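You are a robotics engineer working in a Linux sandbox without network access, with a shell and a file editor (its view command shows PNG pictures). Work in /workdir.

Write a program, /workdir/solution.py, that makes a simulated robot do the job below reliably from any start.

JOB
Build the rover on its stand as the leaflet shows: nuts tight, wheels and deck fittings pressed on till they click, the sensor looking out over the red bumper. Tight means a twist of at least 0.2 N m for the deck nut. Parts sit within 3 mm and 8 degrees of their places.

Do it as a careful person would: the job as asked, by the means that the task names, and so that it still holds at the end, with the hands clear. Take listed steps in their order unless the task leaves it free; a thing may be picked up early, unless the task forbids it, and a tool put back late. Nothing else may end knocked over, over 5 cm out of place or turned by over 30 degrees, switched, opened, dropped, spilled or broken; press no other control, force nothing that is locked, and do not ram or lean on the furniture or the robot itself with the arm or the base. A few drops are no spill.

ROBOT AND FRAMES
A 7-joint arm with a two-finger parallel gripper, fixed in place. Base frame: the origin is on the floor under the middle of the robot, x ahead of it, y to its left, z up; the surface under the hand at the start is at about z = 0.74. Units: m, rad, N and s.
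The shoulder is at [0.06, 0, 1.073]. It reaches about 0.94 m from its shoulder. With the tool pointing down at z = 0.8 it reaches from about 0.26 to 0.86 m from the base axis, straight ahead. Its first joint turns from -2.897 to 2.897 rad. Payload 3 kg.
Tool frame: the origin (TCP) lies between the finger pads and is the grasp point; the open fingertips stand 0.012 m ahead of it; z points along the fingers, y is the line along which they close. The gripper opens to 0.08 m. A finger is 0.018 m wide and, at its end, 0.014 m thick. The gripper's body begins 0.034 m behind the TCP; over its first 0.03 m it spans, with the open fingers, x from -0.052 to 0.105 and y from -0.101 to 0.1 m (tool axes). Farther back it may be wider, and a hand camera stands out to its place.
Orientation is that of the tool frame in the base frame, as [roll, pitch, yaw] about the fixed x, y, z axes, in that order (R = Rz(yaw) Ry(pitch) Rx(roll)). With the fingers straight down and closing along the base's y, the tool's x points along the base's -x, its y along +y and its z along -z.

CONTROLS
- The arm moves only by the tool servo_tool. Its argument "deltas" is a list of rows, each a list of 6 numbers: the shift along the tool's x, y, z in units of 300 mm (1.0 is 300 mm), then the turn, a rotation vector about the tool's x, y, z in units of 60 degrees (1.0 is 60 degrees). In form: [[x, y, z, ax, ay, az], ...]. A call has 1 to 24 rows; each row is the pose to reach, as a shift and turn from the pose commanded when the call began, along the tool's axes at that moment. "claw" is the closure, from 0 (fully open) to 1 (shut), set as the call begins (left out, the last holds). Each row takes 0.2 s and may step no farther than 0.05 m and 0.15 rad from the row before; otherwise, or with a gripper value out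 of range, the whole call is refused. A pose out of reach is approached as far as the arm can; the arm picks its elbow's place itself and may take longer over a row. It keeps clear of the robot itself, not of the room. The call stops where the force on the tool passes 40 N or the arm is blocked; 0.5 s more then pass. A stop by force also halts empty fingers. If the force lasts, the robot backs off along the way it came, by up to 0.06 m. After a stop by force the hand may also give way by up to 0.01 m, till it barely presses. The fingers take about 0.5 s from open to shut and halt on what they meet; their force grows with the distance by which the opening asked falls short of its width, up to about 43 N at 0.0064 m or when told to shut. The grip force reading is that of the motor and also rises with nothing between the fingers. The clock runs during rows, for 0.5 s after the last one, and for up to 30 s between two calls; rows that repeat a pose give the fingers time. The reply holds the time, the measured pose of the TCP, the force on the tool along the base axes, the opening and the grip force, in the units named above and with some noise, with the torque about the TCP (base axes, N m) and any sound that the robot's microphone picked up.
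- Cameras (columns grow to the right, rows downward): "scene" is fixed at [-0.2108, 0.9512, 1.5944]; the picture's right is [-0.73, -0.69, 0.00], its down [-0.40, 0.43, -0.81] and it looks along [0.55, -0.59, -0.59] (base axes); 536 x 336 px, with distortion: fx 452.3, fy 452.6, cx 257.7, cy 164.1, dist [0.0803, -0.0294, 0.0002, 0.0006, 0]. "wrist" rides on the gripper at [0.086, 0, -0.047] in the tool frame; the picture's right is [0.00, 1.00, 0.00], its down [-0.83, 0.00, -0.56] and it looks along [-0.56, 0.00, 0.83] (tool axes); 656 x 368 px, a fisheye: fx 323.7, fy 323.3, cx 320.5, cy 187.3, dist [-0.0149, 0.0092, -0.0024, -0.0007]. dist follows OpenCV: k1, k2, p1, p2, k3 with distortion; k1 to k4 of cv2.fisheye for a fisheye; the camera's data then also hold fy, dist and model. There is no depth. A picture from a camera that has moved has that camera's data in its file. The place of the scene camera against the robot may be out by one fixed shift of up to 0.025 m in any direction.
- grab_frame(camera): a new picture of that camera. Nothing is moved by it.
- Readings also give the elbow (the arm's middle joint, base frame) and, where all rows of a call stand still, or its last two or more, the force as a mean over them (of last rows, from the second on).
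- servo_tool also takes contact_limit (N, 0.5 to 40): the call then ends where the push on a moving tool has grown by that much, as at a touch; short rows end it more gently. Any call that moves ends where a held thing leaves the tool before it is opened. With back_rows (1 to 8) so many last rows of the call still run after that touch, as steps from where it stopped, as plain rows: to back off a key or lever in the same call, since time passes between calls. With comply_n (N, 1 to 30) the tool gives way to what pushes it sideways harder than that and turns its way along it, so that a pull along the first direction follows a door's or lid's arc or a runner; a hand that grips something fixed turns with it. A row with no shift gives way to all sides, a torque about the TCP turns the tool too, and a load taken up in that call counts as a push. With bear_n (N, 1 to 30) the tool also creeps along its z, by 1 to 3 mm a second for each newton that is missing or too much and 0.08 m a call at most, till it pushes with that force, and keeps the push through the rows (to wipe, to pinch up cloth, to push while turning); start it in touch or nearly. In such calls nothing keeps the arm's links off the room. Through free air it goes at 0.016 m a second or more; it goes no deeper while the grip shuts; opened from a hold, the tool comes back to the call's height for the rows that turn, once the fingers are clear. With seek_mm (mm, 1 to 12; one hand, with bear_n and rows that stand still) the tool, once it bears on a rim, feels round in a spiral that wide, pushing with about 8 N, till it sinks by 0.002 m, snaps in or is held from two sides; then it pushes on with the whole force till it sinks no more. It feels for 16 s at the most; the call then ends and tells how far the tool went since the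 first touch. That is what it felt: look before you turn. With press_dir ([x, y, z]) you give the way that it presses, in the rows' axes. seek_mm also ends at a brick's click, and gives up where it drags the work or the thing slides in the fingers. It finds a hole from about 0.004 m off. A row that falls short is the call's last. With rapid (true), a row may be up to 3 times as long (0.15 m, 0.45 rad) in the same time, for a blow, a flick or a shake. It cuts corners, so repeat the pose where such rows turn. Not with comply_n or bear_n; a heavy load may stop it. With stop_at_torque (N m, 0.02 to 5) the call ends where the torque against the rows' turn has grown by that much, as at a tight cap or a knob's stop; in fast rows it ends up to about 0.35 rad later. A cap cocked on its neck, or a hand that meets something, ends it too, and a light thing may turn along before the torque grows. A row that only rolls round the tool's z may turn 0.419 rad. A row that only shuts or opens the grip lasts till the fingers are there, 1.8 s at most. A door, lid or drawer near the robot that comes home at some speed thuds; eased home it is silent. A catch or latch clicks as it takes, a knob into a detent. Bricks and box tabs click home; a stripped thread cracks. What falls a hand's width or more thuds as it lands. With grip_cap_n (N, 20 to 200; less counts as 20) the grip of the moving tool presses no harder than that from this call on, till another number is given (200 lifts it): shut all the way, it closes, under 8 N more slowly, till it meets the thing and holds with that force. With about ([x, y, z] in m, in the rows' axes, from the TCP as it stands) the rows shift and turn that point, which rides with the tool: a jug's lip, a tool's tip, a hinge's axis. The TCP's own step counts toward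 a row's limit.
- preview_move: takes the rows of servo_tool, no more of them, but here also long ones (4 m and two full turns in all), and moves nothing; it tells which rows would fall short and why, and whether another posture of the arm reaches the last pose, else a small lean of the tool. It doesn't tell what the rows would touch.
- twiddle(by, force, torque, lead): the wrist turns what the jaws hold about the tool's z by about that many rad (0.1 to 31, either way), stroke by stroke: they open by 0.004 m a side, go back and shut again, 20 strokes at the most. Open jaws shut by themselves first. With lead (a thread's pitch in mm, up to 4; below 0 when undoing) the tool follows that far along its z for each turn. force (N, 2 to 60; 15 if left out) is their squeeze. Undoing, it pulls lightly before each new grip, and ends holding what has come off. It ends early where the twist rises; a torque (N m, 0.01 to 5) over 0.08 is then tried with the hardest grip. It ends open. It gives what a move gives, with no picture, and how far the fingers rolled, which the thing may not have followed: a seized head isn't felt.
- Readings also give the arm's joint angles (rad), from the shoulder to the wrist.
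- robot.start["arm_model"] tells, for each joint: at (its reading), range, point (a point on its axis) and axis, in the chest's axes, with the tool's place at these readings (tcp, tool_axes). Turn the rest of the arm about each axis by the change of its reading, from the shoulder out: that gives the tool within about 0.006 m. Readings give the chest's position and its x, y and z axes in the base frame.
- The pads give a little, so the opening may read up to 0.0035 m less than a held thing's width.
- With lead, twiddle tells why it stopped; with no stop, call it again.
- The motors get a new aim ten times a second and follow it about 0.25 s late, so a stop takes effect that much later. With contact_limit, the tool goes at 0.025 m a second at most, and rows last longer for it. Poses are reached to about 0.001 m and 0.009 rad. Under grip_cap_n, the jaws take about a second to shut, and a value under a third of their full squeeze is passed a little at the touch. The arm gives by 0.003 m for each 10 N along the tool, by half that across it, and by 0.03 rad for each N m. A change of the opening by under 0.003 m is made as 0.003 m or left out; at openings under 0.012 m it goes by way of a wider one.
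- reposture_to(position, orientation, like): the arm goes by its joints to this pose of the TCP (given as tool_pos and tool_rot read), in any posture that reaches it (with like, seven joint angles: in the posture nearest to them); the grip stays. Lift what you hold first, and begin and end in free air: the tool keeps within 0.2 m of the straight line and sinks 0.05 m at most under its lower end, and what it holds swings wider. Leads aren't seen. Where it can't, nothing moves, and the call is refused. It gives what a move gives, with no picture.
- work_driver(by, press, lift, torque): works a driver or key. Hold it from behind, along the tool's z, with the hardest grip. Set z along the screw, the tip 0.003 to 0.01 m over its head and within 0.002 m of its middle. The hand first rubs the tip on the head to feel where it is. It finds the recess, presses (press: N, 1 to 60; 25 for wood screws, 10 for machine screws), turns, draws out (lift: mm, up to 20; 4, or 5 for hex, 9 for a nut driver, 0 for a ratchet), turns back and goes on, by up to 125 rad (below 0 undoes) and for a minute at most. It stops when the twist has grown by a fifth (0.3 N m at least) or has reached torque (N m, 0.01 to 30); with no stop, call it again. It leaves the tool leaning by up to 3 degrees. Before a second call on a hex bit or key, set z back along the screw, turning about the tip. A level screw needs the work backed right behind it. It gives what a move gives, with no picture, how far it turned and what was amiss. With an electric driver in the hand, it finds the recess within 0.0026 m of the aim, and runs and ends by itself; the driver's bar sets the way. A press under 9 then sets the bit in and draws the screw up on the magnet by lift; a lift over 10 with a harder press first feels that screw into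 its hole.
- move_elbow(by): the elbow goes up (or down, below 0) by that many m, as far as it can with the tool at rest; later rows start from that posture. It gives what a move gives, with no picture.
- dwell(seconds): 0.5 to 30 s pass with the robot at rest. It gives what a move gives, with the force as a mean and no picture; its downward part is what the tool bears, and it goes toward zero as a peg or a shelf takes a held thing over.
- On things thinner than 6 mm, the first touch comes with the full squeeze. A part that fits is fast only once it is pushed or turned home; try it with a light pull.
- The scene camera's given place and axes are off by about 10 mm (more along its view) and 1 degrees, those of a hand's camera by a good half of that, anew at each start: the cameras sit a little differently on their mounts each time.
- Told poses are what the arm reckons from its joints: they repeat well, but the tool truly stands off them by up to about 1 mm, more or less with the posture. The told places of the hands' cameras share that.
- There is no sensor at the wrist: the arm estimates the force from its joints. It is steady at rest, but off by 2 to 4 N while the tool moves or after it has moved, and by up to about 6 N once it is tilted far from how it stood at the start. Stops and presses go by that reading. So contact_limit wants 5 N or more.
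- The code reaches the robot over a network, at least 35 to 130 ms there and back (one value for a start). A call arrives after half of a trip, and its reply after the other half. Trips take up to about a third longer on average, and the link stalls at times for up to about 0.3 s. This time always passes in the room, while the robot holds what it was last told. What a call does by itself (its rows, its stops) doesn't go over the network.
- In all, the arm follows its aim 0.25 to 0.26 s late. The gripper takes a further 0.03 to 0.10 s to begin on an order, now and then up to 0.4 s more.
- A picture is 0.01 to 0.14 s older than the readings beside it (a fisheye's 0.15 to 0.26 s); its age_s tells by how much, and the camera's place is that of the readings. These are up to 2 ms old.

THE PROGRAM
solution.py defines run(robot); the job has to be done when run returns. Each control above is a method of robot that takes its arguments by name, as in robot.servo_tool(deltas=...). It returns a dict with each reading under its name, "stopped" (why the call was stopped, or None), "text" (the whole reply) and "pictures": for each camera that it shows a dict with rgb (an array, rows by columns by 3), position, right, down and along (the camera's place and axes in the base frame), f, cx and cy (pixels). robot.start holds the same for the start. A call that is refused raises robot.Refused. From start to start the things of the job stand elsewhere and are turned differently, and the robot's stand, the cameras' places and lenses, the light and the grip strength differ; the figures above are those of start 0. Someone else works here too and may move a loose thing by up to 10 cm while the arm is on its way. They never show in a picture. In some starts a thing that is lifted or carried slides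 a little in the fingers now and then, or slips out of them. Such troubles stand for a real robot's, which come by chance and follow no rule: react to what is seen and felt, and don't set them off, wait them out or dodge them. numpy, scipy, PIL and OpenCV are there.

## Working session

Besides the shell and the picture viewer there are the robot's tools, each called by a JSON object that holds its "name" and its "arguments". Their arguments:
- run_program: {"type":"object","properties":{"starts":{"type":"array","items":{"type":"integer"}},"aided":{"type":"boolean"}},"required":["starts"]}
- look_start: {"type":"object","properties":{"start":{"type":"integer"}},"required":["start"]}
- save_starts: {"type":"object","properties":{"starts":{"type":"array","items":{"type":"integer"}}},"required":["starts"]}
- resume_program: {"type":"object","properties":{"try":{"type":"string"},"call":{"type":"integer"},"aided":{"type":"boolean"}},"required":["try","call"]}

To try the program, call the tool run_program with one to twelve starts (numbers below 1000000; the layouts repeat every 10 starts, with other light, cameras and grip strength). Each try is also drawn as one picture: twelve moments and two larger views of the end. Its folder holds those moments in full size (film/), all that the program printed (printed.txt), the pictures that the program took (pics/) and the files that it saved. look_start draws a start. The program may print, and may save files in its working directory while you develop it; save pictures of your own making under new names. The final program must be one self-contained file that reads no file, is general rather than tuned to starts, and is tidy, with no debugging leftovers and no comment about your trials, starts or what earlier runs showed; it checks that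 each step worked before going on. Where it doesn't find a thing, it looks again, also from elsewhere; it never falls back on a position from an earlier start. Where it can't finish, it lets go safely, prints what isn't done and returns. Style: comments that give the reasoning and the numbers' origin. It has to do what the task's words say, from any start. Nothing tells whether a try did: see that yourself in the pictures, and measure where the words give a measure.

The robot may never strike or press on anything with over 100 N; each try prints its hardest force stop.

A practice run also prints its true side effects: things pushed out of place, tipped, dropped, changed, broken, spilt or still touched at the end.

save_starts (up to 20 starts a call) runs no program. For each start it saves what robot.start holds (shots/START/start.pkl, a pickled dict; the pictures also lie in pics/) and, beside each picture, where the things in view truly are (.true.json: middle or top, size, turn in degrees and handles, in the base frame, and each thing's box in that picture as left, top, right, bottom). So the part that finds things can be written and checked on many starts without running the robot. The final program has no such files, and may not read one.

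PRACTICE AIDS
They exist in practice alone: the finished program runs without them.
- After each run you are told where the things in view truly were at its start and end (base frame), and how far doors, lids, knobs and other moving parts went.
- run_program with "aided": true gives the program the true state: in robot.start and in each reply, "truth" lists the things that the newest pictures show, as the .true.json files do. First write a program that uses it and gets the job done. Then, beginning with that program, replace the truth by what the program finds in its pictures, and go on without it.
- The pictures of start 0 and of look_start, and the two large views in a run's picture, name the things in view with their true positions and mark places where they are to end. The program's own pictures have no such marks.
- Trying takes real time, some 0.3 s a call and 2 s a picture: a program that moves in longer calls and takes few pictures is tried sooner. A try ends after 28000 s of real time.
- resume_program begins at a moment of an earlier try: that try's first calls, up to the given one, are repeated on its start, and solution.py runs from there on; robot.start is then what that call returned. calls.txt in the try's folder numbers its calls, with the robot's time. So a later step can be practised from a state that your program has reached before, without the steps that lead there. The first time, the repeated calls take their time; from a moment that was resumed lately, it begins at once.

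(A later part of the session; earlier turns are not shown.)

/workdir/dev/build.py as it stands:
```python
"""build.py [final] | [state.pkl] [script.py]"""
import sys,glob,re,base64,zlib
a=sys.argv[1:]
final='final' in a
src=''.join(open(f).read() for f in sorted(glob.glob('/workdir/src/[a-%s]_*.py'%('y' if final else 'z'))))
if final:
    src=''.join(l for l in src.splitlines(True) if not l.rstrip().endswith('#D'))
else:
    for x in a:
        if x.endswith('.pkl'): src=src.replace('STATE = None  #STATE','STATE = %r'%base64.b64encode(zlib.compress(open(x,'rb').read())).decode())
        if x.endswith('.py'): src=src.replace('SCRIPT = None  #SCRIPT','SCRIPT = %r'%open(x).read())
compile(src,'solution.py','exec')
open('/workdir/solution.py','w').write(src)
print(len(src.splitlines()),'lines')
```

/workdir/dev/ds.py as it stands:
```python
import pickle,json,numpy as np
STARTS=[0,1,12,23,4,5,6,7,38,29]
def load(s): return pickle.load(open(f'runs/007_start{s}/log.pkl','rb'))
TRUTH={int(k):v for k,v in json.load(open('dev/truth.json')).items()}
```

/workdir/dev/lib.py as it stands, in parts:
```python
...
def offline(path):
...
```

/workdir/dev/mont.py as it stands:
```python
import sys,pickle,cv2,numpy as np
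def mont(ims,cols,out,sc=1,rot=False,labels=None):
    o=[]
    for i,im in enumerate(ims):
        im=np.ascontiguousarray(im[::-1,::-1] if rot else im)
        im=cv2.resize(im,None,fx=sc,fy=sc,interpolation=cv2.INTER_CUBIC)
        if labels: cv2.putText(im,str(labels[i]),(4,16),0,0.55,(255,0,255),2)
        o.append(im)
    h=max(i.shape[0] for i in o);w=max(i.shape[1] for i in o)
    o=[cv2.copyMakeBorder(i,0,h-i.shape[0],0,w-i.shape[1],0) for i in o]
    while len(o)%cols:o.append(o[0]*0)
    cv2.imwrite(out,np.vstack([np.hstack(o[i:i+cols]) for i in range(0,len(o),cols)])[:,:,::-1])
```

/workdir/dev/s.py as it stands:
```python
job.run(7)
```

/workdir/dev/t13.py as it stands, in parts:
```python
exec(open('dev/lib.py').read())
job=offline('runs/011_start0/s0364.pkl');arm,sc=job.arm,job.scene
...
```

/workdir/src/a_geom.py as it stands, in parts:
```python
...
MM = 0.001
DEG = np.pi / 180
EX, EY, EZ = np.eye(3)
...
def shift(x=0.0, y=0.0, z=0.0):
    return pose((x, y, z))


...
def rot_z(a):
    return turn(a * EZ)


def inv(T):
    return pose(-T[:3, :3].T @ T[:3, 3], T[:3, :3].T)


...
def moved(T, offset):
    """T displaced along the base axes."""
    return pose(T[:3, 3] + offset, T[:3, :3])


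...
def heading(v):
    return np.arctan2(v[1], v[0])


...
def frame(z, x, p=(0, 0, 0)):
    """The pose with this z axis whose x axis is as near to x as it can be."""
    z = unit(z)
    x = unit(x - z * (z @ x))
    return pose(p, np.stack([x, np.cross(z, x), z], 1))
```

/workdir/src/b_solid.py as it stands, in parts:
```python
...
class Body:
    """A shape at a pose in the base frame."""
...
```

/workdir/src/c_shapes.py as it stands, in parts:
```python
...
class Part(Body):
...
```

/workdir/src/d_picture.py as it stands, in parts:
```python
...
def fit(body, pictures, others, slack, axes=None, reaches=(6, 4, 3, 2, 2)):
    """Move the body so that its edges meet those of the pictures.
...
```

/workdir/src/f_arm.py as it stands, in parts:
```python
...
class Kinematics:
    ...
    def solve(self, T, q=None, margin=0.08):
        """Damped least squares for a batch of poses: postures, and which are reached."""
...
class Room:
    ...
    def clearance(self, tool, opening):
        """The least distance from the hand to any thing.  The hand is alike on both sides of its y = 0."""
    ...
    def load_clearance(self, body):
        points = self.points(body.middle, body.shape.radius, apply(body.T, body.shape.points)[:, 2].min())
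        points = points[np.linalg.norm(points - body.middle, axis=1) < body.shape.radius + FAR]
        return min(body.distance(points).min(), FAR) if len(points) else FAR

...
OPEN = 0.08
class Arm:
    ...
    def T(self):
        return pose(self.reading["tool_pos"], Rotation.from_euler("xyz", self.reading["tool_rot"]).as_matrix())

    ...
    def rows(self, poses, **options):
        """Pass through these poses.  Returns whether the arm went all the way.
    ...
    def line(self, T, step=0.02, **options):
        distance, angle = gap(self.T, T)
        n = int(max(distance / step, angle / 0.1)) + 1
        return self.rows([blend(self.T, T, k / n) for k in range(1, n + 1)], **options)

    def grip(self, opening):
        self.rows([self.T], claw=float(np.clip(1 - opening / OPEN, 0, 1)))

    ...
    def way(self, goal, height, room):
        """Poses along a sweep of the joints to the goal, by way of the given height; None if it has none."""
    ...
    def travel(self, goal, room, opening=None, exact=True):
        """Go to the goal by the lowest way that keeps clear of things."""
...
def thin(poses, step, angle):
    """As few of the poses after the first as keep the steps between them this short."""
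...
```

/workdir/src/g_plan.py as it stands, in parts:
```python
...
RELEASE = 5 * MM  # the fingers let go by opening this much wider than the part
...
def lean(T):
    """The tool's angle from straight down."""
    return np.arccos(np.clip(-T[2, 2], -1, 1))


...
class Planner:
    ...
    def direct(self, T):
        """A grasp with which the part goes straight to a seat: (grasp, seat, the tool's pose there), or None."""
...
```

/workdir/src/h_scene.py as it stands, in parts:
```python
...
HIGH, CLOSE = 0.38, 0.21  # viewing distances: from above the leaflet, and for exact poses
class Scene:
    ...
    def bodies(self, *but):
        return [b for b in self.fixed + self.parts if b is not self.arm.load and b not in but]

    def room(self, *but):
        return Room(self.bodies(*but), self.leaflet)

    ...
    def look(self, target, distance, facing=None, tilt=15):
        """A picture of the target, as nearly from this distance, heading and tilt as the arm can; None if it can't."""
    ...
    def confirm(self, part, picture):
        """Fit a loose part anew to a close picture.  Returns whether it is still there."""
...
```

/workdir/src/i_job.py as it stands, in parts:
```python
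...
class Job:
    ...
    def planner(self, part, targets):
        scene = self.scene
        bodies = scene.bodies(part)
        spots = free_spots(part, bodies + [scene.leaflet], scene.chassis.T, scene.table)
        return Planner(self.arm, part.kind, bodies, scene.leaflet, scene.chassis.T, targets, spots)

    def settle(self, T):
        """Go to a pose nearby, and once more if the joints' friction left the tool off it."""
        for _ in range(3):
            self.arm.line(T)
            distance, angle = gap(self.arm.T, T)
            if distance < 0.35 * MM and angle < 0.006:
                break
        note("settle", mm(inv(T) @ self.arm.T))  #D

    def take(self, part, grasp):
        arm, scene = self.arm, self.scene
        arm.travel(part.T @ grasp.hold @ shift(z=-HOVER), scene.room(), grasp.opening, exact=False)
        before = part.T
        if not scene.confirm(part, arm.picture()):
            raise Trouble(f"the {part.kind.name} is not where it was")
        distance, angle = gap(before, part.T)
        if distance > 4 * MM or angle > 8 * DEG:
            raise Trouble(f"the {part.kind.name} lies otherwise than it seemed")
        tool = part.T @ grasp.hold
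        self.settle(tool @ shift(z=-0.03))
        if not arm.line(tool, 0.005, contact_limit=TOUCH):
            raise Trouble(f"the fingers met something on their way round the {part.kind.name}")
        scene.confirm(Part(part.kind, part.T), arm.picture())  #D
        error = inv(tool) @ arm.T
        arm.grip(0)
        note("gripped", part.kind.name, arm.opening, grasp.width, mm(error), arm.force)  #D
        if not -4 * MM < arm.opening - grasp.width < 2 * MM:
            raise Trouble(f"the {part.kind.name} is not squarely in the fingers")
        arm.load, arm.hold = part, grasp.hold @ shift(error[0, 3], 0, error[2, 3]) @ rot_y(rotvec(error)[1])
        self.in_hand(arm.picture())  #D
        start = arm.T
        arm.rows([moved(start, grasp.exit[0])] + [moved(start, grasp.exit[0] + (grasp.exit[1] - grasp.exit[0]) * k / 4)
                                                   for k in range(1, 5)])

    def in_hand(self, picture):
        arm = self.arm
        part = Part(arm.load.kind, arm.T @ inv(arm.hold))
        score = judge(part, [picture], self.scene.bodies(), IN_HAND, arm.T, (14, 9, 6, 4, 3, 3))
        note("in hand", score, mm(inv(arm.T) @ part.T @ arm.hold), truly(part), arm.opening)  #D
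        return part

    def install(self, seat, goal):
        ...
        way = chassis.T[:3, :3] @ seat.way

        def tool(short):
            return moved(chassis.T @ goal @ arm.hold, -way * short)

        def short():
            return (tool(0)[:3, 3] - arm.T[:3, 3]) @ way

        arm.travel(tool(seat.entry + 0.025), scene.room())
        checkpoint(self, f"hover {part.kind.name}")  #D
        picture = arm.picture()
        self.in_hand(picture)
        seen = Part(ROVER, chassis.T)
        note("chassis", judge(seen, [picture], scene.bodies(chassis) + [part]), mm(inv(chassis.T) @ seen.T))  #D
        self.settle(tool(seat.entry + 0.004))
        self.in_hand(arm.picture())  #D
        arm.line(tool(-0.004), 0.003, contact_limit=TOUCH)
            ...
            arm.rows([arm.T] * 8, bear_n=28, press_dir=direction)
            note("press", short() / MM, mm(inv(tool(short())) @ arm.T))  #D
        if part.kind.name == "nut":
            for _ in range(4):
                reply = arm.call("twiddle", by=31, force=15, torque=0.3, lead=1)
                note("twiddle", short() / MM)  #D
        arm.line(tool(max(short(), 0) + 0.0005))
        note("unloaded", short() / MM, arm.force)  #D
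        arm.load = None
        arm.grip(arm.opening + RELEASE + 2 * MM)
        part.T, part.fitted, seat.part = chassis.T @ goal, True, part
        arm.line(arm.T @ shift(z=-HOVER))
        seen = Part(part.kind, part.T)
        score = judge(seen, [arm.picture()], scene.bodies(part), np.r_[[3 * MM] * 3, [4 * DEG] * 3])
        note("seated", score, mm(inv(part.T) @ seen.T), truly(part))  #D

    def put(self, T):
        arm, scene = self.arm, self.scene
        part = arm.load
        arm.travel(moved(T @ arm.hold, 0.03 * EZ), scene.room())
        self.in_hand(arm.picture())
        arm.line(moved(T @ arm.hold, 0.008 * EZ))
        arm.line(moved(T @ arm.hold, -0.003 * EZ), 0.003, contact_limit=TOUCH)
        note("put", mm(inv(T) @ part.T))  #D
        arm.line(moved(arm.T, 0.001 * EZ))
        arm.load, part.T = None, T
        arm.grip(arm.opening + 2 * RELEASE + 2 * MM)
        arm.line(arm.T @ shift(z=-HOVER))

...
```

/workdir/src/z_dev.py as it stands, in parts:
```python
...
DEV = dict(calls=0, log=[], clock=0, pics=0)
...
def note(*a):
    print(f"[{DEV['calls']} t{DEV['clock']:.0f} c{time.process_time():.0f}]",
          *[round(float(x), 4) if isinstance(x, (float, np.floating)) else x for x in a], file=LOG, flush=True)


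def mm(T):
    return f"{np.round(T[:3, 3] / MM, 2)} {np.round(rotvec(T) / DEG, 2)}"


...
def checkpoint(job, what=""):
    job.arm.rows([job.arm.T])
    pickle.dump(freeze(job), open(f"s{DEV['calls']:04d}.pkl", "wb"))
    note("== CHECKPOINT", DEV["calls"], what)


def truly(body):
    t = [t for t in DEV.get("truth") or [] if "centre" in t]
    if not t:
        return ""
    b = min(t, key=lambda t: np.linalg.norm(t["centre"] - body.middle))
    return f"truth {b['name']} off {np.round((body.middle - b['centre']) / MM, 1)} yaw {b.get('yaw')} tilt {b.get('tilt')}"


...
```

View /workdir/runs/011_start0/film.png

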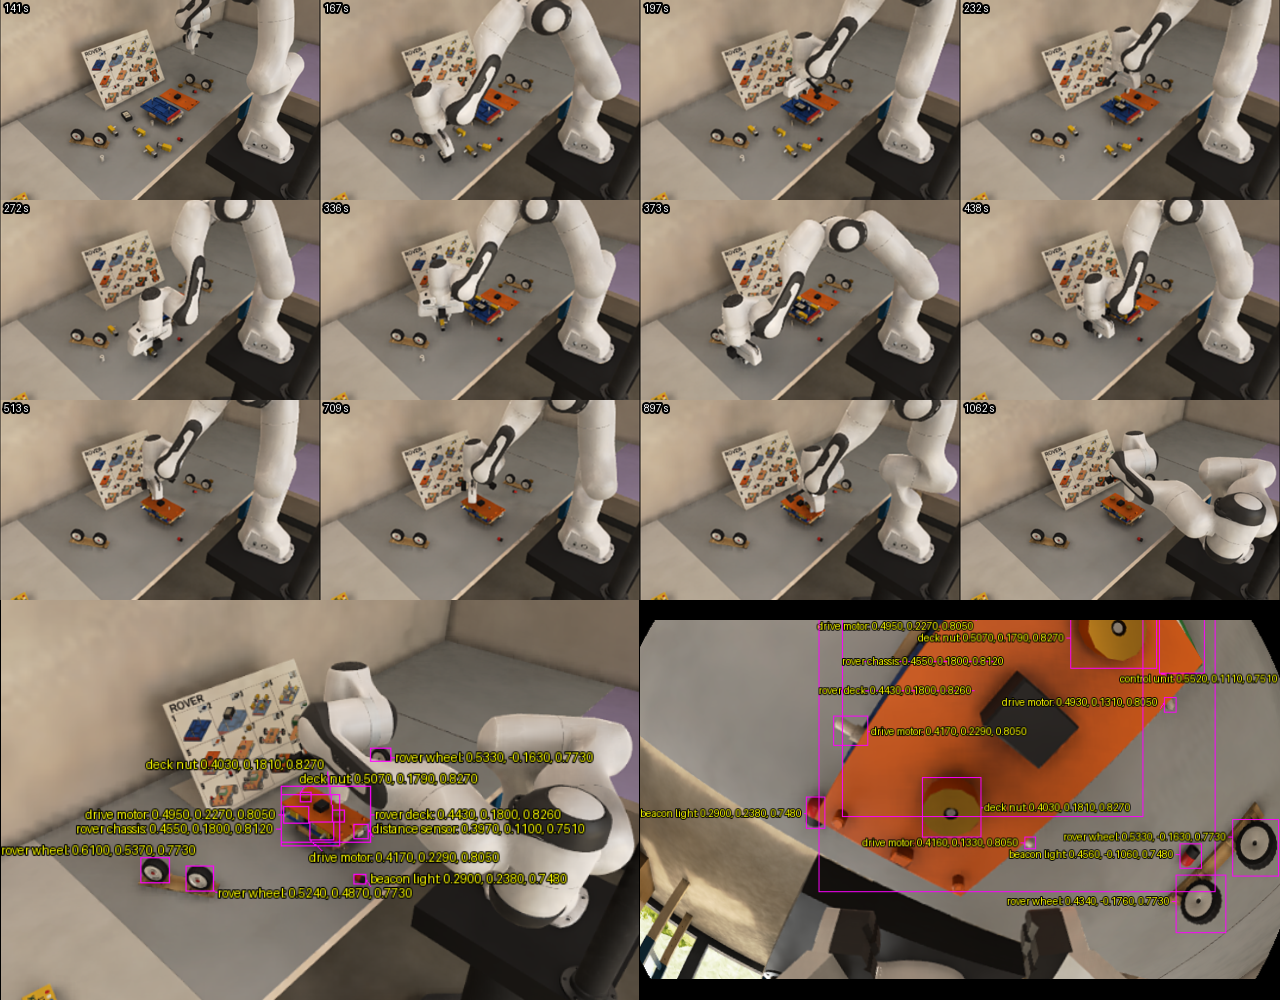

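```bash
cd /workdir && cat > dev/show.py <<'E'
exec(open('dev/lib.py').read())
ims=[]
for f in sys.argv[2:]:
    job=offline(f'runs/{sys.argv[1]}/p{int(f):04d}.pkl');p=job.pic
    im=np.clip(p.rgb*125,0,255).astype(np.uint8)
    im=np.ascontiguousarray(im);cv2.putText(im,f,(5,20),0,0.7,(255,255,0),2);ims.append(im)
mont(ims,3,'v/a.png',0.8)
E
python3 dev/show.py 010_start0 85 92 101 116 125 163 173 230 239 247 271 294
```

```text
(no output)
```

View /workdir/v/a.png

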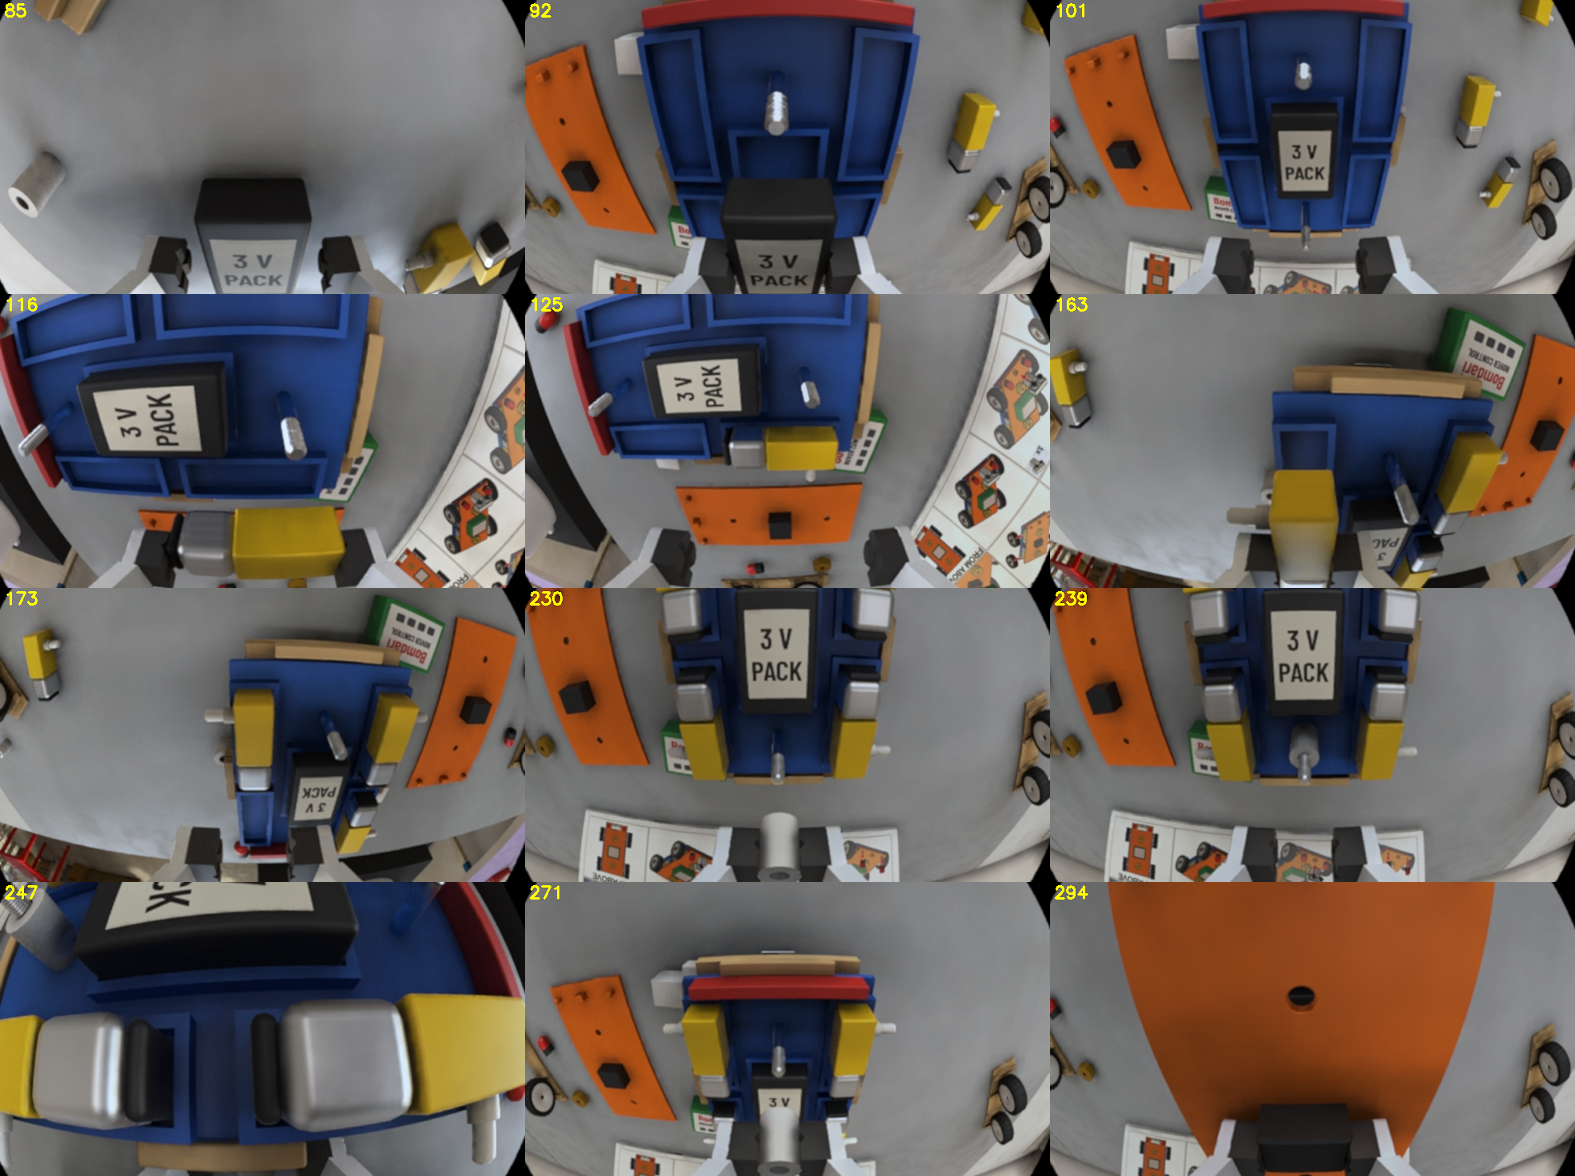

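```bash
cd /workdir && python3 - <<'E'
s=open('src/i_job.py').read()
a=s.index("    def settle(");b=s.index("    def take(")
s=s[:a]+s[b:]
s=s.replace("self.settle(tool @ shift(z=-0.03))","arm.line(tool @ shift(z=-0.03))")
s=s.replace("        scene.confirm(Part(part.kind, part.T), arm.picture())  #D\n","")
a=s.index("        arm.travel(tool(seat.entry + 0.025)");b=s.index("        arm.load = None\n        arm.grip(arm.opening + RELEASE")
s=s[:a]+'''        arm.travel(tool(seat.entry + 0.025), scene.room(), exact=False)
        checkpoint(self, f"hover {part.kind.name}")  #D
        picture = arm.picture()
        self.in_hand(picture)
        scene.refit_rover(picture)
        arm.line(tool(seat.entry + 0.005))
        arm.line(tool(-0.004), 0.003, contact_limit=10)
        note("touch", short() / MM, mm(inv(tool(short())) @ arm.T))  #D
        direction = [float(v) for v in way @ arm.T[:3, :3]]
        if short() > (9 * MM if part.kind.name == "nut" else 2 * MM):
            arm.rows([arm.T] * 4, bear_n=10, press_dir=direction)
            note("bear", short() / MM, mm(inv(tool(short())) @ arm.T))  #D
        if short() > (9 * MM if part.kind.name == "nut" else 2 * MM):
            arm.rows([arm.T] * 2, bear_n=12, seek_mm=3, press_dir=direction)
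            note("seek", short() / MM, mm(inv(tool(short())) @ arm.T))  #D
        if seat.clicks:
            for force in (15, 22, 30):
                arm.rows([arm.T] * 6, bear_n=force, press_dir=direction)
                note("press", short() / MM, mm(inv(tool(short())) @ arm.T))  #D
            arm.line(moved(arm.T, -way * 0.005))
            note("unloaded", short() / MM, arm.force)  #D
        if part.kind.name == "nut":
            self.screw(short())
'''+s[b:]
s=s.replace('''    def put(self''','''    def screw(self, short):
        arm = self.arm
        width, top = arm.opening, arm.T[:3, 3]
        arm.load = None

        def roll(angle, sink, step=0.4, **options):
            start = frame(-EZ, arm.T[:3, 0], top - turned / (2 * np.pi) * MM * EZ)
            n = int(abs(angle) / step) + 1
            return arm.rows([start @ shift(z=sink * k / n) @ rot_z(angle * k / n) for k in range(1, n + 1)], **options)

        turned = 0
        for stroke in range(14):
            q = arm.reading["joint angles"][6]
            span = 1.5 - q
            if span > 0.5:
                arm.rows([arm.T], claw=1, grip_cap_n=20)
                note("shut", arm.opening, arm.reading["grasp_force"], arm.force, arm.reading["wrist_torque"])  #D
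                free = roll(span, span / (2 * np.pi) * MM, stop_at_torque=0.25)
                turned += arm.reading["joint angles"][6] - q
                note("stroke", stroke, turned, arm.reading["joint angles"])  #D
                if not free:
                    break
            arm.grip(width + 9 * MM)
            roll(-3.0 - arm.reading["joint angles"][6], 0)
        for torque in (0.3, 0.3, 0.45, 0.6) + ((0.8, 1.0, 1.3) if self.steps[4][0].part or self.steps[4][1].part else ()):
            arm.grip(width + 9 * MM)
            roll(-1.0 - arm.reading["joint angles"][6], 0)
            roll(0.2, 0)
            arm.rows([arm.T], claw=1, grip_cap_n=200)
            note("shut", arm.opening, arm.reading["grasp_force"], arm.force, arm.reading["wrist_torque"])  #D
            q = arm.reading["joint angles"][6]
            roll(0.39, 0, 0.02, stop_at_torque=torque)
            note("test", torque, arm.reading["joint angles"][6] - q)  #D
            DEV["job"].scene.refit_rover(arm.picture())  #D

    def put(self''')
s=s.replace("        arm.grip(arm.opening + RELEASE + 2 * MM)\n","        arm.grip(min(arm.opening + RELEASE + 2 * MM, OPEN))\n")
s=s.replace('''        note("seated", score, mm(inv(part.T) @ seen.T), truly(part))  #D
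''','''        note("seated", score, mm(inv(part.T) @ seen.T), truly(part))  #D
        if part.kind.name == "nut":
            scene.refit_rover(scene.look(chassis.middle, CLOSE, heading(-chassis.T[:, 0])))
''')
open('src/i_job.py','w').write(s)
s=open('src/h_scene.py').read()
s+='''
    def refit_rover(self, picture):
        """The chassis has about a millimetre of play in its stand.  Follow it, with all that is on it."""
        fitted = [p for p in self.parts if p.fitted]
        decks = [p for p in fitted if p.kind.name == "deck"]
        body = decks[0] if decks else self.chassis
        seen = Body(body.shape, body.T)
        others = self.bodies(body) + ([self.arm.load] if self.arm.load else [])
        share, weight = fit(seen, [picture], others, np.array([1.5 * MM, 1.5 * MM, 0.01 * MM, 1e-5, 1e-5, 1.5 * DEG]))
        note("rover", share, weight, mm(inv(body.T) @ seen.T), truly(seen))  #D
        if share > 0.5 and weight > 30:
            change = seen.T @ inv(body.T)
            for part in [self.chassis] + fitted:
                part.T = change @ part.T
'''
open('src/h_scene.py','w').write(s)
E
echo 'job.run(9)' > dev/s.py; python3 dev/build.py runs/010_start0/s0304.pkl dev/s.py
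```

```text
1759 lines
```

{"name": "resume_program", "arguments": {"try": "010_start0", "call": 304, "aided": true}}

```text
start 0: the program ran to its end; ended at 732 s after 157 calls; force stops 0; side effects: rover wheel1 is still touched; picture: runs/012_start0/film.png
truly, at the start (base frame, m): power pack middle [0.572, 0.292, 0.749], turned -106.0 degrees; drive motor middle [0.453, 0.334, 0.751], turned 4.0 degrees; drive motor middle [0.331, 0.385, 0.751], turned 172.0 degrees; drive motor middle [0.312, 0.313, 0.751], turned 19.0 degrees; drive motor middle [0.537, 0.397, 0.751], turned 173.0 degrees; rover deck middle [0.481, -0.001, 0.75], turned -89.0 degrees; spacer middle [0.448, 0.245, 0.751], turned -12.0 degrees; spacer middle [0.448, 0.537, 0.751], turned -49.0 degrees; rover wheel middle [0.524, 0.487, 0.773], turned 30.0 degrees; rover wheel middle [0.434, -0.176, 0.773], turned 8.0 degrees; rover wheel middle [0.61, 0.537, 0.773], turned 30.0 degrees; rover wheel middle [0.533, -0.163, 0.773], turned 8.0 degrees; deck nut middle [0.549, -0.097, 0.747], turned -8.0 degrees; beacon light middle [0.29, 0.238, 0.748], turned 14.0 degrees; deck nut middle [0.451, -0.256, 0.747], turned -37.0 degrees; beacon light middle [0.456, -0.106, 0.748], turned -161.0 degrees
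truly, at the end (base frame, m): power pack middle [0.455, 0.181, 0.803], turned 90.0 degrees; drive motor middle [0.494, 0.133, 0.805], turned -180.0 degrees; drive motor middle [0.494, 0.229, 0.805], turned -180.0 degrees; drive motor middle [0.417, 0.133, 0.805], turned 0.0 degrees; drive motor middle [0.416, 0.229, 0.805], turned 0.0 degrees; rover deck middle [0.443, 0.181, 0.826], turned -89.0 degrees; rover wheel middle [0.513, 0.246, 0.805], turned 3.0 degrees; rover wheel middle [0.436, -0.176, 0.84], turned 7.0 degrees; rover wheel middle [0.612, 0.538, 0.773], turned 30.0 degrees; rover wheel middle [0.513, 0.115, 0.805], turned 163.0 degrees; deck nut middle [0.507, 0.181, 0.832], turned 2.0 degrees; beacon light middle [0.29, 0.238, 0.748], turned 14.0 degrees; deck nut middle [0.403, 0.181, 0.833], turned 166.0 degrees; beacon light middle [0.456, -0.106, 0.748], turned -161.0 degrees; control unit middle [0.552, 0.111, 0.751], turned 80.0 degrees; distance sensor middle [0.397, 0.11, 0.751], turned 174.0 degrees
^^^^^^^^^^^^^^^^^^^^^^^^^^^^^^^^^^^^^^^^^^^^^^^^^^
  File "<string>", line 1, in <module>
  File "solution.py", line 1645, in run
    self.advance(step)
    ~~~~~~~~~~~~^^^^^^
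  File "solution.py", line 1632, in advance
    return self.install(seat, goal)
           ~~~~~~~~~~~~^^^^^^^^^^^^
  File "solution.py", line 1542, in install
    arm.travel(tool(seat.entry + 0.025), scene.room(), exact=False)
    ~~~~~~~~~~^^^^^^^^^^^^^^^^^^^^^^^^^^^^^^^^^^^^^^^^^^^^^^^^^^^^^
  File "solution.py", line 1083, in travel
    raise Trouble("there is no clear way")
<run_path>.Trouble: there is no clear way
```

```bash
cd /workdir && cut -c1-300 runs/012_start0/log.txt | grep -v "deltas=1 claw" | head -150
```

```text
[306 t496 c2] confirm nut [0.47] [ 0.21 -0.55  0.  ] [-0.    0.01 -2.79] truth deck nut off [0.8 1.2 0.5] yaw -8.0 tilt 0
[309 t501 c2] gripped nut 0.0246 0.0255 [-0.26  0.15  0.12] [ 0.32 -0.23 -0.21] [-0.2 -2.2  2.8]
[310 t501 c2] in hand 0.4636 [-0.25 -0.28 -0.16] [-0.08  0.06  0.  ] truth deck nut off [-0.4  0.4  0.5] yaw -8.0 tilt 0 0.0246
[313 t507 c2] == CHECKPOINT 313 hover nut
[314 t507 c2] in hand 0.2765 [-0.58  0.04 -0.22] [-0.06  0.16 -0.  ] truth deck nut off [0.2 0.4 0.7] yaw -68.0 tilt 0 0.0246
[314 t507 c2] rover 0.852 176.4774 [ 0.67 -0.22  0.  ] [ 0.    0.   -0.16] truth rover deck off [0.2 1.1 0.1] yaw -90.0 tilt 0
[316 t510 c2]     servo_tool deltas=8 contact_limit=10 F [-1.0, -1.4, 3.1] M [0.05, -0.14, 0.21] w 0.0246 ['stopped in row 6: TOUCH']
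[316 t510 c2] touch 6.3203 [ 0.16  0.03 -0.  ] [ 0.15  0.05 -0.24]
[317 t511 c2] shut 0.0249 22.6 [-0.5 -1.4  2.1] [0.07, -0.17, 0.22]
[318 t513 c2]     servo_tool deltas=6 stop_at_torque=0.25 F [-1.0, -1.7, 1.5] M [0.08, -0.28, 0.07] w 0.0249 []
[318 t513 c2] stroke 0 1.943 [0.51, 0.243, -0.117, 2.461, 0.075, 0.44, 1.36]
[321 t518 c2] shut 0.0249 17.0 [-1.6 -1.4  1.1] [0.01, -0.36, -0.05]
[322 t520 c2]     servo_tool deltas=11 stop_at_torque=0.25 F [0.7, -2.0, 1.2] M [0.22, -0.07, 0.08] w 0.0246 ['stopped in row 5: the torque grew by the amount asked; the commanded pose is now the measured one']
[322 t520 c2] stroke 1 3.301 [0.012, 0.258, 0.346, 2.459, -0.204, 0.445, -1.326]
[326 t523 c2] shut 0.0244 43.4 [-2.9 -2.7  3.1] [0.2, -0.28, 0.06]
[327 t528 c2]     servo_tool deltas=20 stop_at_torque=0.3 F [-1.9, -1.2, 1.6] M [0.09, -0.29, 0.0] w 0.0244 []
[327 t528 c2] test 0.3 0.367
[328 t528 c2] rover 0.7143 145.0686 [-0.1  -0.65  0.  ] [-0.   -0.    0.09] truth rover deck off [0.3 0.8 0.1] yaw -90.0 tilt 0
[332 t533 c2] shut 0.0249 42.9 [-0.5 -3.5  0.9] [0.22, -0.19, 0.09]
[333 t538 c2]     servo_tool deltas=20 stop_at_torque=0.3 F [-0.1, -1.0, 1.2] M [-0.06, -0.18, 0.18] w 0.0249 []
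[333 t538 c2] test 0.3 0.347
[334 t538 c2] rover 0.7265 140.605 [0.24 0.36 0.  ] [ 0.   0.  -0.5] truth rover deck off [0.1 0.5 0.1] yaw -91.0 tilt 0
[338 t543 c2] shut 0.0249 43.0 [-0.7 -1.6  3. ] [0.1, -0.34, 0.16]
[339 t547 c2]     servo_tool deltas=20 stop_at_torque=0.45 F [1.3, -1.6, 1.4] M [-0.1, -0.15, 0.13] w 0.0249 []
[339 t547 c2] test 0.45 0.366
[340 t547 c2] rover 0.6338 129.6996 [ 0.5  -0.15  0.  ] [-0.   -0.    0.07] truth rover deck off [-0.4  0.6  0.1] yaw -91.0 tilt 0
[344 t552 c2] shut 0.0244 42.5 [ 0.3 -2.9  1.9] [0.22, -0.11, 0.09]
[345 t556 c2]     servo_tool deltas=20 stop_at_torque=0.6 F [-0.4, -2.1, 0.4] M [0.12, -0.15, 0.14] w 0.0244 []
[345 t556 c2] test 0.6 0.37
[346 t556 c3] rover 0.6362 137.604 [0.01 0.07 0.  ] [-0.   -0.    0.27] truth rover deck off [-0.4  0.5  0.1] yaw -91.0 tilt 0
[349 t560 c3] seated 0.0 [ 0.77 -1.1  -0.76] [0.51 0.65 0.01] truth deck nut off [-0.4  1.3 -4.8] yaw 1.0 tilt 0
[351 t563 c3] rover 0.9237 243.7447 [-0.63 -0.03 -0.  ] [ 0.    0.   -0.47] truth rover deck off [0.2 0.6 0.1] yaw -91.0 tilt 0
[352 t564 c3] == CHECKPOINT 352 nut
[354 t568 c4] confirm nut [0.43] [-0.11 -0.83  0.  ] [ 0.01  0.   -2.85] truth deck nut off [0.1 0.2 0.5] yaw -37.0 tilt 0
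[357 t574 c4] gripped nut 0.0249 0.0255 [-0.48  0.15 -0.78] [-0.26 -0.11 -0.17] [ 1.5 -1.3  1.4]
[358 t574 c4] in hand 0.6085 [-0.78  0.11 -0.36] [0.05 0.01 0.  ] truth deck nut off [0.2 0.9 0.8] yaw -38.0 tilt 0 0.0249
[361 t581 c4] == CHECKPOINT 361 hover nut
[362 t581 c4] in hand 0.2351 [-0.87 -0.15  0.23] [0.03 0.18 0.  ] truth deck nut off [0.4 0.7 0.2] yaw -22.0 tilt 1 0.0249
[362 t581 c4] rover 0.7171 238.6667 [0.19 0.1  0.  ] [ 0.   0.  -0.1] truth rover deck off [-0.   0.6  0.1] yaw -91.0 tilt 0
[364 t585 c4]     servo_tool deltas=8 contact_limit=10 F [0.3, -3.2, 1.3] M [0.18, -0.24, -0.03] w 0.0249 ['stopped in row 6: TOUCH']
[364 t585 c4] touch 6.3982 [ 0.79 -0.23 -0.  ] [-0.29  0.08  0.25]
[365 t586 c4] shut 0.0252 22.9 [ 1.8 -4.6  1.1] [0.16, -0.25, -0.05]
[366 t587 c4]     servo_tool deltas=6 stop_at_torque=0.25 F [-1.1, -2.5, 3.0] M [0.26, -0.11, 0.13] w 0.0252 ['stopped in row 3: the torque grew by the amount asked; the commanded pose is now the measured one']
[366 t587 c4] stroke 0 0.293 [0.154, 0.047, 0.325, 2.765, -0.037, 0.332, -0.487]
[370 t591 c4] shut 0.0249 43.1 [-0.5 -3.6  0.8] [0.28, -0.26, 0.09]
[371 t595 c4]     servo_tool deltas=20 stop_at_torque=0.3 F [-0.6, -2.9, 1.2] M [0.25, -0.33, 0.18] w 0.0249 []
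[371 t595 c4] test 0.3 0.394
[372 t595 c4] rover 0.6293 178.6995 [ 0.31 -0.06  0.  ] [-0.   -0.    0.24] truth rover deck off [-0.3  1.6  0.1] yaw -91.0 tilt 0
[376 t600 c4] shut 0.0244 43.6 [-0.3 -0.6  0. ] [0.1, -0.09, 0.21]
[377 t604 c4]     servo_tool deltas=20 stop_at_torque=0.3 F [5.2, -3.4, 2.2] M [0.18, -0.16, 0.14] w 0.0244 []
[377 t604 c4] test 0.3 0.38
[378 t604 c5] rover 0.6024 173.552 [ 0.13 -0.2   0.  ] [-0.   -0.    0.12] truth rover deck off [-0.5  0.7  0.1] yaw -90.0 tilt 0
[382 t609 c5] shut 0.0244 43.0 [-1.2 -2.3 -0.7] [0.11, -0.33, 0.12]
[383 t614 c5]     servo_tool deltas=20 stop_at_torque=0.45 F [4.4, -1.7, 2.7] M [-0.03, -0.12, 0.02] w 0.0244 []
[383 t614 c5] test 0.45 0.386
[384 t614 c5] rover 0.6233 182.2736 [-0.02  0.3   0.  ] [ 0.    0.   -0.01] truth rover deck off [-0.4  1.4  0.1] yaw -90.0 tilt 0
[388 t619 c5] shut 0.0249 42.7 [-1.8 -2.1  1.6] [0.23, -0.26, 0.16]
[389 t624 c5]     servo_tool deltas=20 stop_at_torque=0.6 F [0.8, -2.8, 0.7] M [0.18, -0.19, 0.11] w 0.0249 []
[389 t624 c5] test 0.6 0.386
[390 t624 c5] rover 0.6635 169.8847 [ 0.06 -0.29  0.  ] [ 0.    0.   -0.04] truth rover deck off [-0.5  0.7  0.1] yaw -90.0 tilt 0
[394 t628 c5] shut 0.0249 42.7 [ 2.4 -1.3  1.5] [0.05, -0.1, -0.04]
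[395 t632 c5]     servo_tool deltas=20 stop_at_torque=0.8 F [1.8, -5.7, 5.7] M [0.05, -0.22, 0.1] w 0.0249 []
[395 t632 c5] test 0.8 0.41
[396 t632 c5] rover 0.6521 170.7397 [ 0.18 -0.13  0.  ] [ 0.    0.   -0.12] truth rover deck off [-0.7  0.9  0.1] yaw -91.0 tilt 0
[400 t637 c5] shut 0.0244 42.7 [ 0.8 -3.7  0.4] [0.21, -0.15, 0.15]
[401 t642 c5]     servo_tool deltas=20 stop_at_torque=1.0 F [3.2, 1.7, 2.3] M [-0.09, -0.15, 0.1] w 0.0244 []
[401 t642 c5] test 1.0 0.398
[402 t642 c5] rover 0.6199 182.7329 [-0.13  0.01  0.  ] [-0.   -0.    0.14] truth rover deck off [-0.5  0.9  0.1] yaw -90.0 tilt 0
[406 t646 c5] shut 0.0249 42.9 [-2.6 -2.5  0.5] [0.17, -0.33, 0.08]
[407 t651 c5]     servo_tool deltas=20 stop_at_torque=1.3 F [0.1, -2.3, 1.4] M [0.14, -0.07, 0.04] w 0.0249 []
[407 t651 c5] test 1.3 0.41
[408 t651 c5] rover 0.6242 177.7561 [0.09 0.01 0.  ] [ 0.    0.   -0.06] truth rover deck off [-0.6  0.9  0.1] yaw -90.0 tilt 0
[411 t654 c5] seated 0.0 [-0.82 -1.34 -1.06] [ 1.38 -0.02  0.08] truth deck nut off [-0.6  1.2 -6. ] yaw 166.0 tilt 0
[413 t658 c5] rover 0.9388 245.5461 [0.02 0.13 0.  ] [-0.   -0.    0.05] truth rover deck off [-0.7  0.7  0.1] yaw -90.0 tilt 0
[414 t659 c5] == CHECKPOINT 414 nut
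[416 t665 c7] confirm wheel [0.56, 0.39] [-0.55 -0.54 -0.2 ] [-0.13 -0.99 -0.  ] truth rover wheel off [-0.8  1.3 -0.2] yaw 30.0 tilt 90
[419 t670 c7] gripped wheel 0.0548 0.056 [0.06 0.45 0.02] [0.09 0.01 0.21] [-0.9 -3.5  2.7]
[420 t670 c7] in hand 0.5674 [-1.12 -0.66  0.32] [-0.    0.85 -0.08] truth rover wheel off [-1.1  2.3 -0.6] yaw 30.0 tilt 90 0.0548
[423 t676 c7] == CHECKPOINT 423 hover wheel
[424 t676 c8] in hand 0.6161 [-1.56 -0.36  0.25] [-0.    0.5  -0.11] truth rover wheel off [-0.5  2.4 -0.4] yaw 0.0 tilt 90 0.0548
[424 t676 c8] rover 0.7468 61.938 [-0.25 -0.22 -0.  ] [ 0.    0.   -0.19] truth rover deck off [-0.4  1.   0.1] yaw -90.0 tilt 0
[426 t679 c8]     servo_tool deltas=7 contact_limit=10 F [1.4, 6.0, 0.0] M [0.02, -0.18, -0.09] w 0.0548 ['heard: snap']
[426 t679 c8] touch -2.2536 [ 0.    0.06 -0.05] [ 0.02 -0.15 -0.37]
[427 t681 c8]     servo_tool deltas=6 bear_n=15 press_dir=[ 1.     0.003 -0.003] F [3.2, 15.6, 0.1] M [0.14, -0.13, -0.22] w 0.0548 []
[427 t681 c8] press -2.5533 [ 0.    0.13 -0.34] [ 0.08 -0.46 -0.33]
[428 t683 c8]     servo_tool deltas=6 bear_n=22 press_dir=[ 1.     0.003 -0.003] F [4.1, 21.8, -1.2] M [0.28, -0.12, -0.4] w 0.0548 []
[428 t683 c8] press -2.7512 [-0.    0.07 -0.87] [ 0.25 -0.84 -0.25]
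[429 t685 c8]     servo_tool deltas=6 bear_n=30 press_dir=[ 1.     0.003 -0.003] F [4.3, 29.1, -0.3] M [0.41, -0.33, -0.41] w 0.0548 []
[429 t685 c8] press -3.7445 [-0.   -0.28 -2.31] [ 0.48 -0.97 -0.41]
[430 t685 c8] unloaded -3.545 [ 1.5 17.3  0.2]
[433 t689 c8] seated 0.3701 [-1.57 -0.64 -1.81] [ 2.34 -1.11  0.03] truth rover wheel off [-1.2  2.9  1.3] yaw 3.0 tilt 92
[434 t691 c8] == CHECKPOINT 434 wheel
[436 t695 c9] confirm wheel [0.51, 0.38] [-0.28 -0.44  0.26] [ 0.12 -0.69  0.  ] truth rover wheel off [-0.1  0.5 -0.2] yaw 8.0 tilt 90
[439 t700 c9] gripped wheel 0.0548 0.056 [ 0.81 -0.66 -0.48] [ 0.03  0.12 -0.11] [ 0.5 -1.4  2.5]
[440 t700 c9] in hand 0.5274 [-1.6  -0.14  0.56] [ 0.   -0.11  0.06] truth rover wheel off [ 0.1  2.5 -0.7] yaw 8.0 tilt 90 0.0548
[443 t706 c9] == CHECKPOINT 443 hover wheel
[444 t706 c9] in hand 0.5732 [-2.07 -0.32  0.71] [-0.    1.63  0.03] truth rover wheel off [-0.4  2.4 -1. ] yaw -177.0 tilt 90 0.0548
[444 t706 c9] rover 0.7573 42.0427 [ 0.13 -0.56 -0.  ] [ 0.    0.   -0.21] truth rover deck off [-1.5  3.6  0.1] yaw -92.0 tilt 0
[446 t710 c9]     servo_tool deltas=7 contact_limit=10 F [1.5, -3.4, 0.0] M [0.27, -0.18, 0.05] w 0.0548 ['heard: snap', 'stopped in row 7: TOUCH']
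[446 t710 c9] touch 0.7458 [-0.   -0.92 -0.47] [-0.32  0.14 -0.06]
[447 t712 c9]     servo_tool deltas=6 bear_n=15 press_dir=[-1.     0.002 -0.004] F [1.8, -14.5, 0.3] M [-0.09, -0.56, 0.37] w 0.0548 []
[447 t712 c9] press -0.4589 [-0.   -1.19 -0.96] [-0.09  0.63 -0.35]
[448 t713 c9]     servo_tool deltas=6 bear_n=22 press_dir=[-1.     0.002 -0.004] F [2.6, -21.5, 2.3] M [-0.11, -0.42, 0.57] w 0.0548 []
[448 t713 c9] press -0.7599 [-0.   -1.29 -0.98] [-0.2   0.91 -0.51]
[449 t715 c9]     servo_tool deltas=6 bear_n=30 press_dir=[-1.     0.002 -0.004] F [-0.1, -29.6, 5.1] M [-0.05, -0.52, 0.66] w 0.0548 []
[449 t715 c9] press -1.1665 [-0.01 -1.84 -1.23] [-0.31  1.02 -0.48]
[450 t716 c9] unloaded -0.9643 [  0.2 -20.3   4.6]
[453 t719 c10] seated 0.5638 [ 2.11 -0.39 -0.43] [0.78 1.27 2.66] truth rover wheel off [-1.9  1.   0.2] yaw 163.0 tilt 91
[454 t721 c10] == CHECKPOINT 454 wheel
[456 t724 c10] confirm wheel [0.58, 0.45] [ 2.12 -0.13 -0.49] [ 0.05 -0.19  0.  ] truth rover wheel off [-0.1  1.2  0.2] yaw 8.0 tilt 90
[459 t729 c10] gripped wheel 0.0548 0.056 [-0.1  -0.14 -0.14] [-0.09 -0.24  0.13] [-0.3 -0.9  1.4]
[460 t729 c11] in hand 0.5353 [-1.16 -0.27  0.65] [0.   0.12 0.01] truth rover wheel off [ 0.2  2.2 -0.6] yaw 7.0 tilt 90 0.0548
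[461 t732 c11] Traceback (most recent call last):
  File "solution.py", line 1753, in run
    exec(SCRIPT, {**globals(), "job": job, "arm": job.arm, "scene": job.scene})
    ~~~~^^^^^^^^^^^^^^^^^^^^^^^^^^^^^^^^^^^^^^^^^^^^^^^^^^^^^^^^^^^^^^^^^^^^^^^
  File "<string>", line 1, in <module>
  File "solution.py", line 1645, in run
    self.advance(step)
    ~~~~~~~~~~~~^^^^^^
  File "solution.py", line 1632, in advance
    return self.install(seat, goal)
           ~~~~~~~~~~~~^^^^^^^^^^^^
  File "solution.py", line 1542, in install
    arm.travel(tool(seat.entry + 0.025), scene.room(), exact=False)
    ~~~~~~~~~~^^^^^^^^^^^^^^^^^^^^^^^^^^^^^^^^^^^^^^^^^^^^^^^^^^^^^
  File "solution.py", line 1083, in travel
    raise Trouble("there is no clear way")
<run_path>.Trouble: there is no clear way

[461 t732 c11] end; pictures 31
```

```bash
cd /workdir && cat > dev/t13.py <<'E'
exec(open('dev/lib.py').read())
job=offline('runs/012_start0/p0460.pkl');arm,sc=job.arm,job.scene
print(arm.reading['joint angles'])
part=arm.load;arm.load=None
g,seat,tool=job.planner(part,[z for z in job.steps[5] if not z.part]).direct(part.T)
arm.load=part
arm.reading['tool_pos']=list(np.array(arm.reading['tool_pos'])+[0,0,0.068])
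goal=moved(tool,-sc.chassis.T[:3,:3]@seat.way*(seat.entry+0.025));room=sc.room()
print(mm(goal),lean(goal)/DEG,room.clearance(goal,0.055),arm.kinematics.solve([goal]))
for h in (0,0.87,0.92,0.98,1.06):
    w=arm.way(goal,h,room)
    print(h,w and np.round([(room.clearance(T,0.055)*1000,1000*room.load_clearance(Body(part.shape,T@inv(arm.hold))),T[2,3]*1000) for T in thin(w,0.012,0.06)]).T[:,-25:])
E
python3 dev/t13.py
```

```text
[-0.606, 0.321, 0.126, 2.639, -0.197, 0.188, -1.993]
[392.52  82.9  808.77] [-118.38  120.13  -15.91] 15.102259108381261 0.02 (array([[ 1.149,  0.282, -1.012,  2.957, -0.688, -0.296, -0.678]]), array([ True]))
0 [[ 20.  20.  20.  20.  20.  20.  20.  20.  20.  20.  20.  20.  20.  20.  20.  20.  20.  20.  20.  20.  20.  20.  20.  20.]
 [ 20.  20.  20.  20.  20.  20.  20.  20.  20.  20.  20.  20.  20.  20.  20.  20.  20.  20.  20.  20.  20.  17.  15.  16.]
 [840. 836. 831. 827. 823. 819. 816. 813. 810. 807. 805. 803. 802. 801. 800. 800. 800. 800. 801. 802. 804. 805. 807. 809.]]
0.87 [[ 20.  20.  20.  20.  20.  20.  20.  20.  20.  20.  20.  20.  20.  20.  20.  20.  20.  20.  20.  20.  20.  20.  20.  20.  20.]
 [ 20.  20.  20.  20.  20.  20.  20.  20.  20.  20.  20.  20.  20.  20.  20.  20.  20.  20.  20.  20.  13.  13.  16.  17.  16.]
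 [818. 817. 817. 817. 818. 820. 822. 825. 829. 833. 837. 841. 846. 851. 857. 862. 868. 861. 853. 845. 836. 827. 817. 810. 809.]]
0.92 [[ 20.  20.  20.  20.  20.  20.  20.  20.  20.  20.  20.  20.  20.  20.  20.  20.  20.  20.  13.   4.   7.  15.  20.  20.  20.]
 [ 20.  20.  20.  20.  20.  20.  20.  20.  20.  20.  20.  20.  20.  20.  20.  20.  20.  15.   5.  -1.  -4.  -2.   8.  18.  16.]
 [861. 863. 866. 869. 873. 878. 884. 890. 896. 902. 909. 916. 910. 902. 893. 885. 876. 866. 856. 845. 836. 827. 820. 813. 809.]]
0.98 None
1.06 None
```

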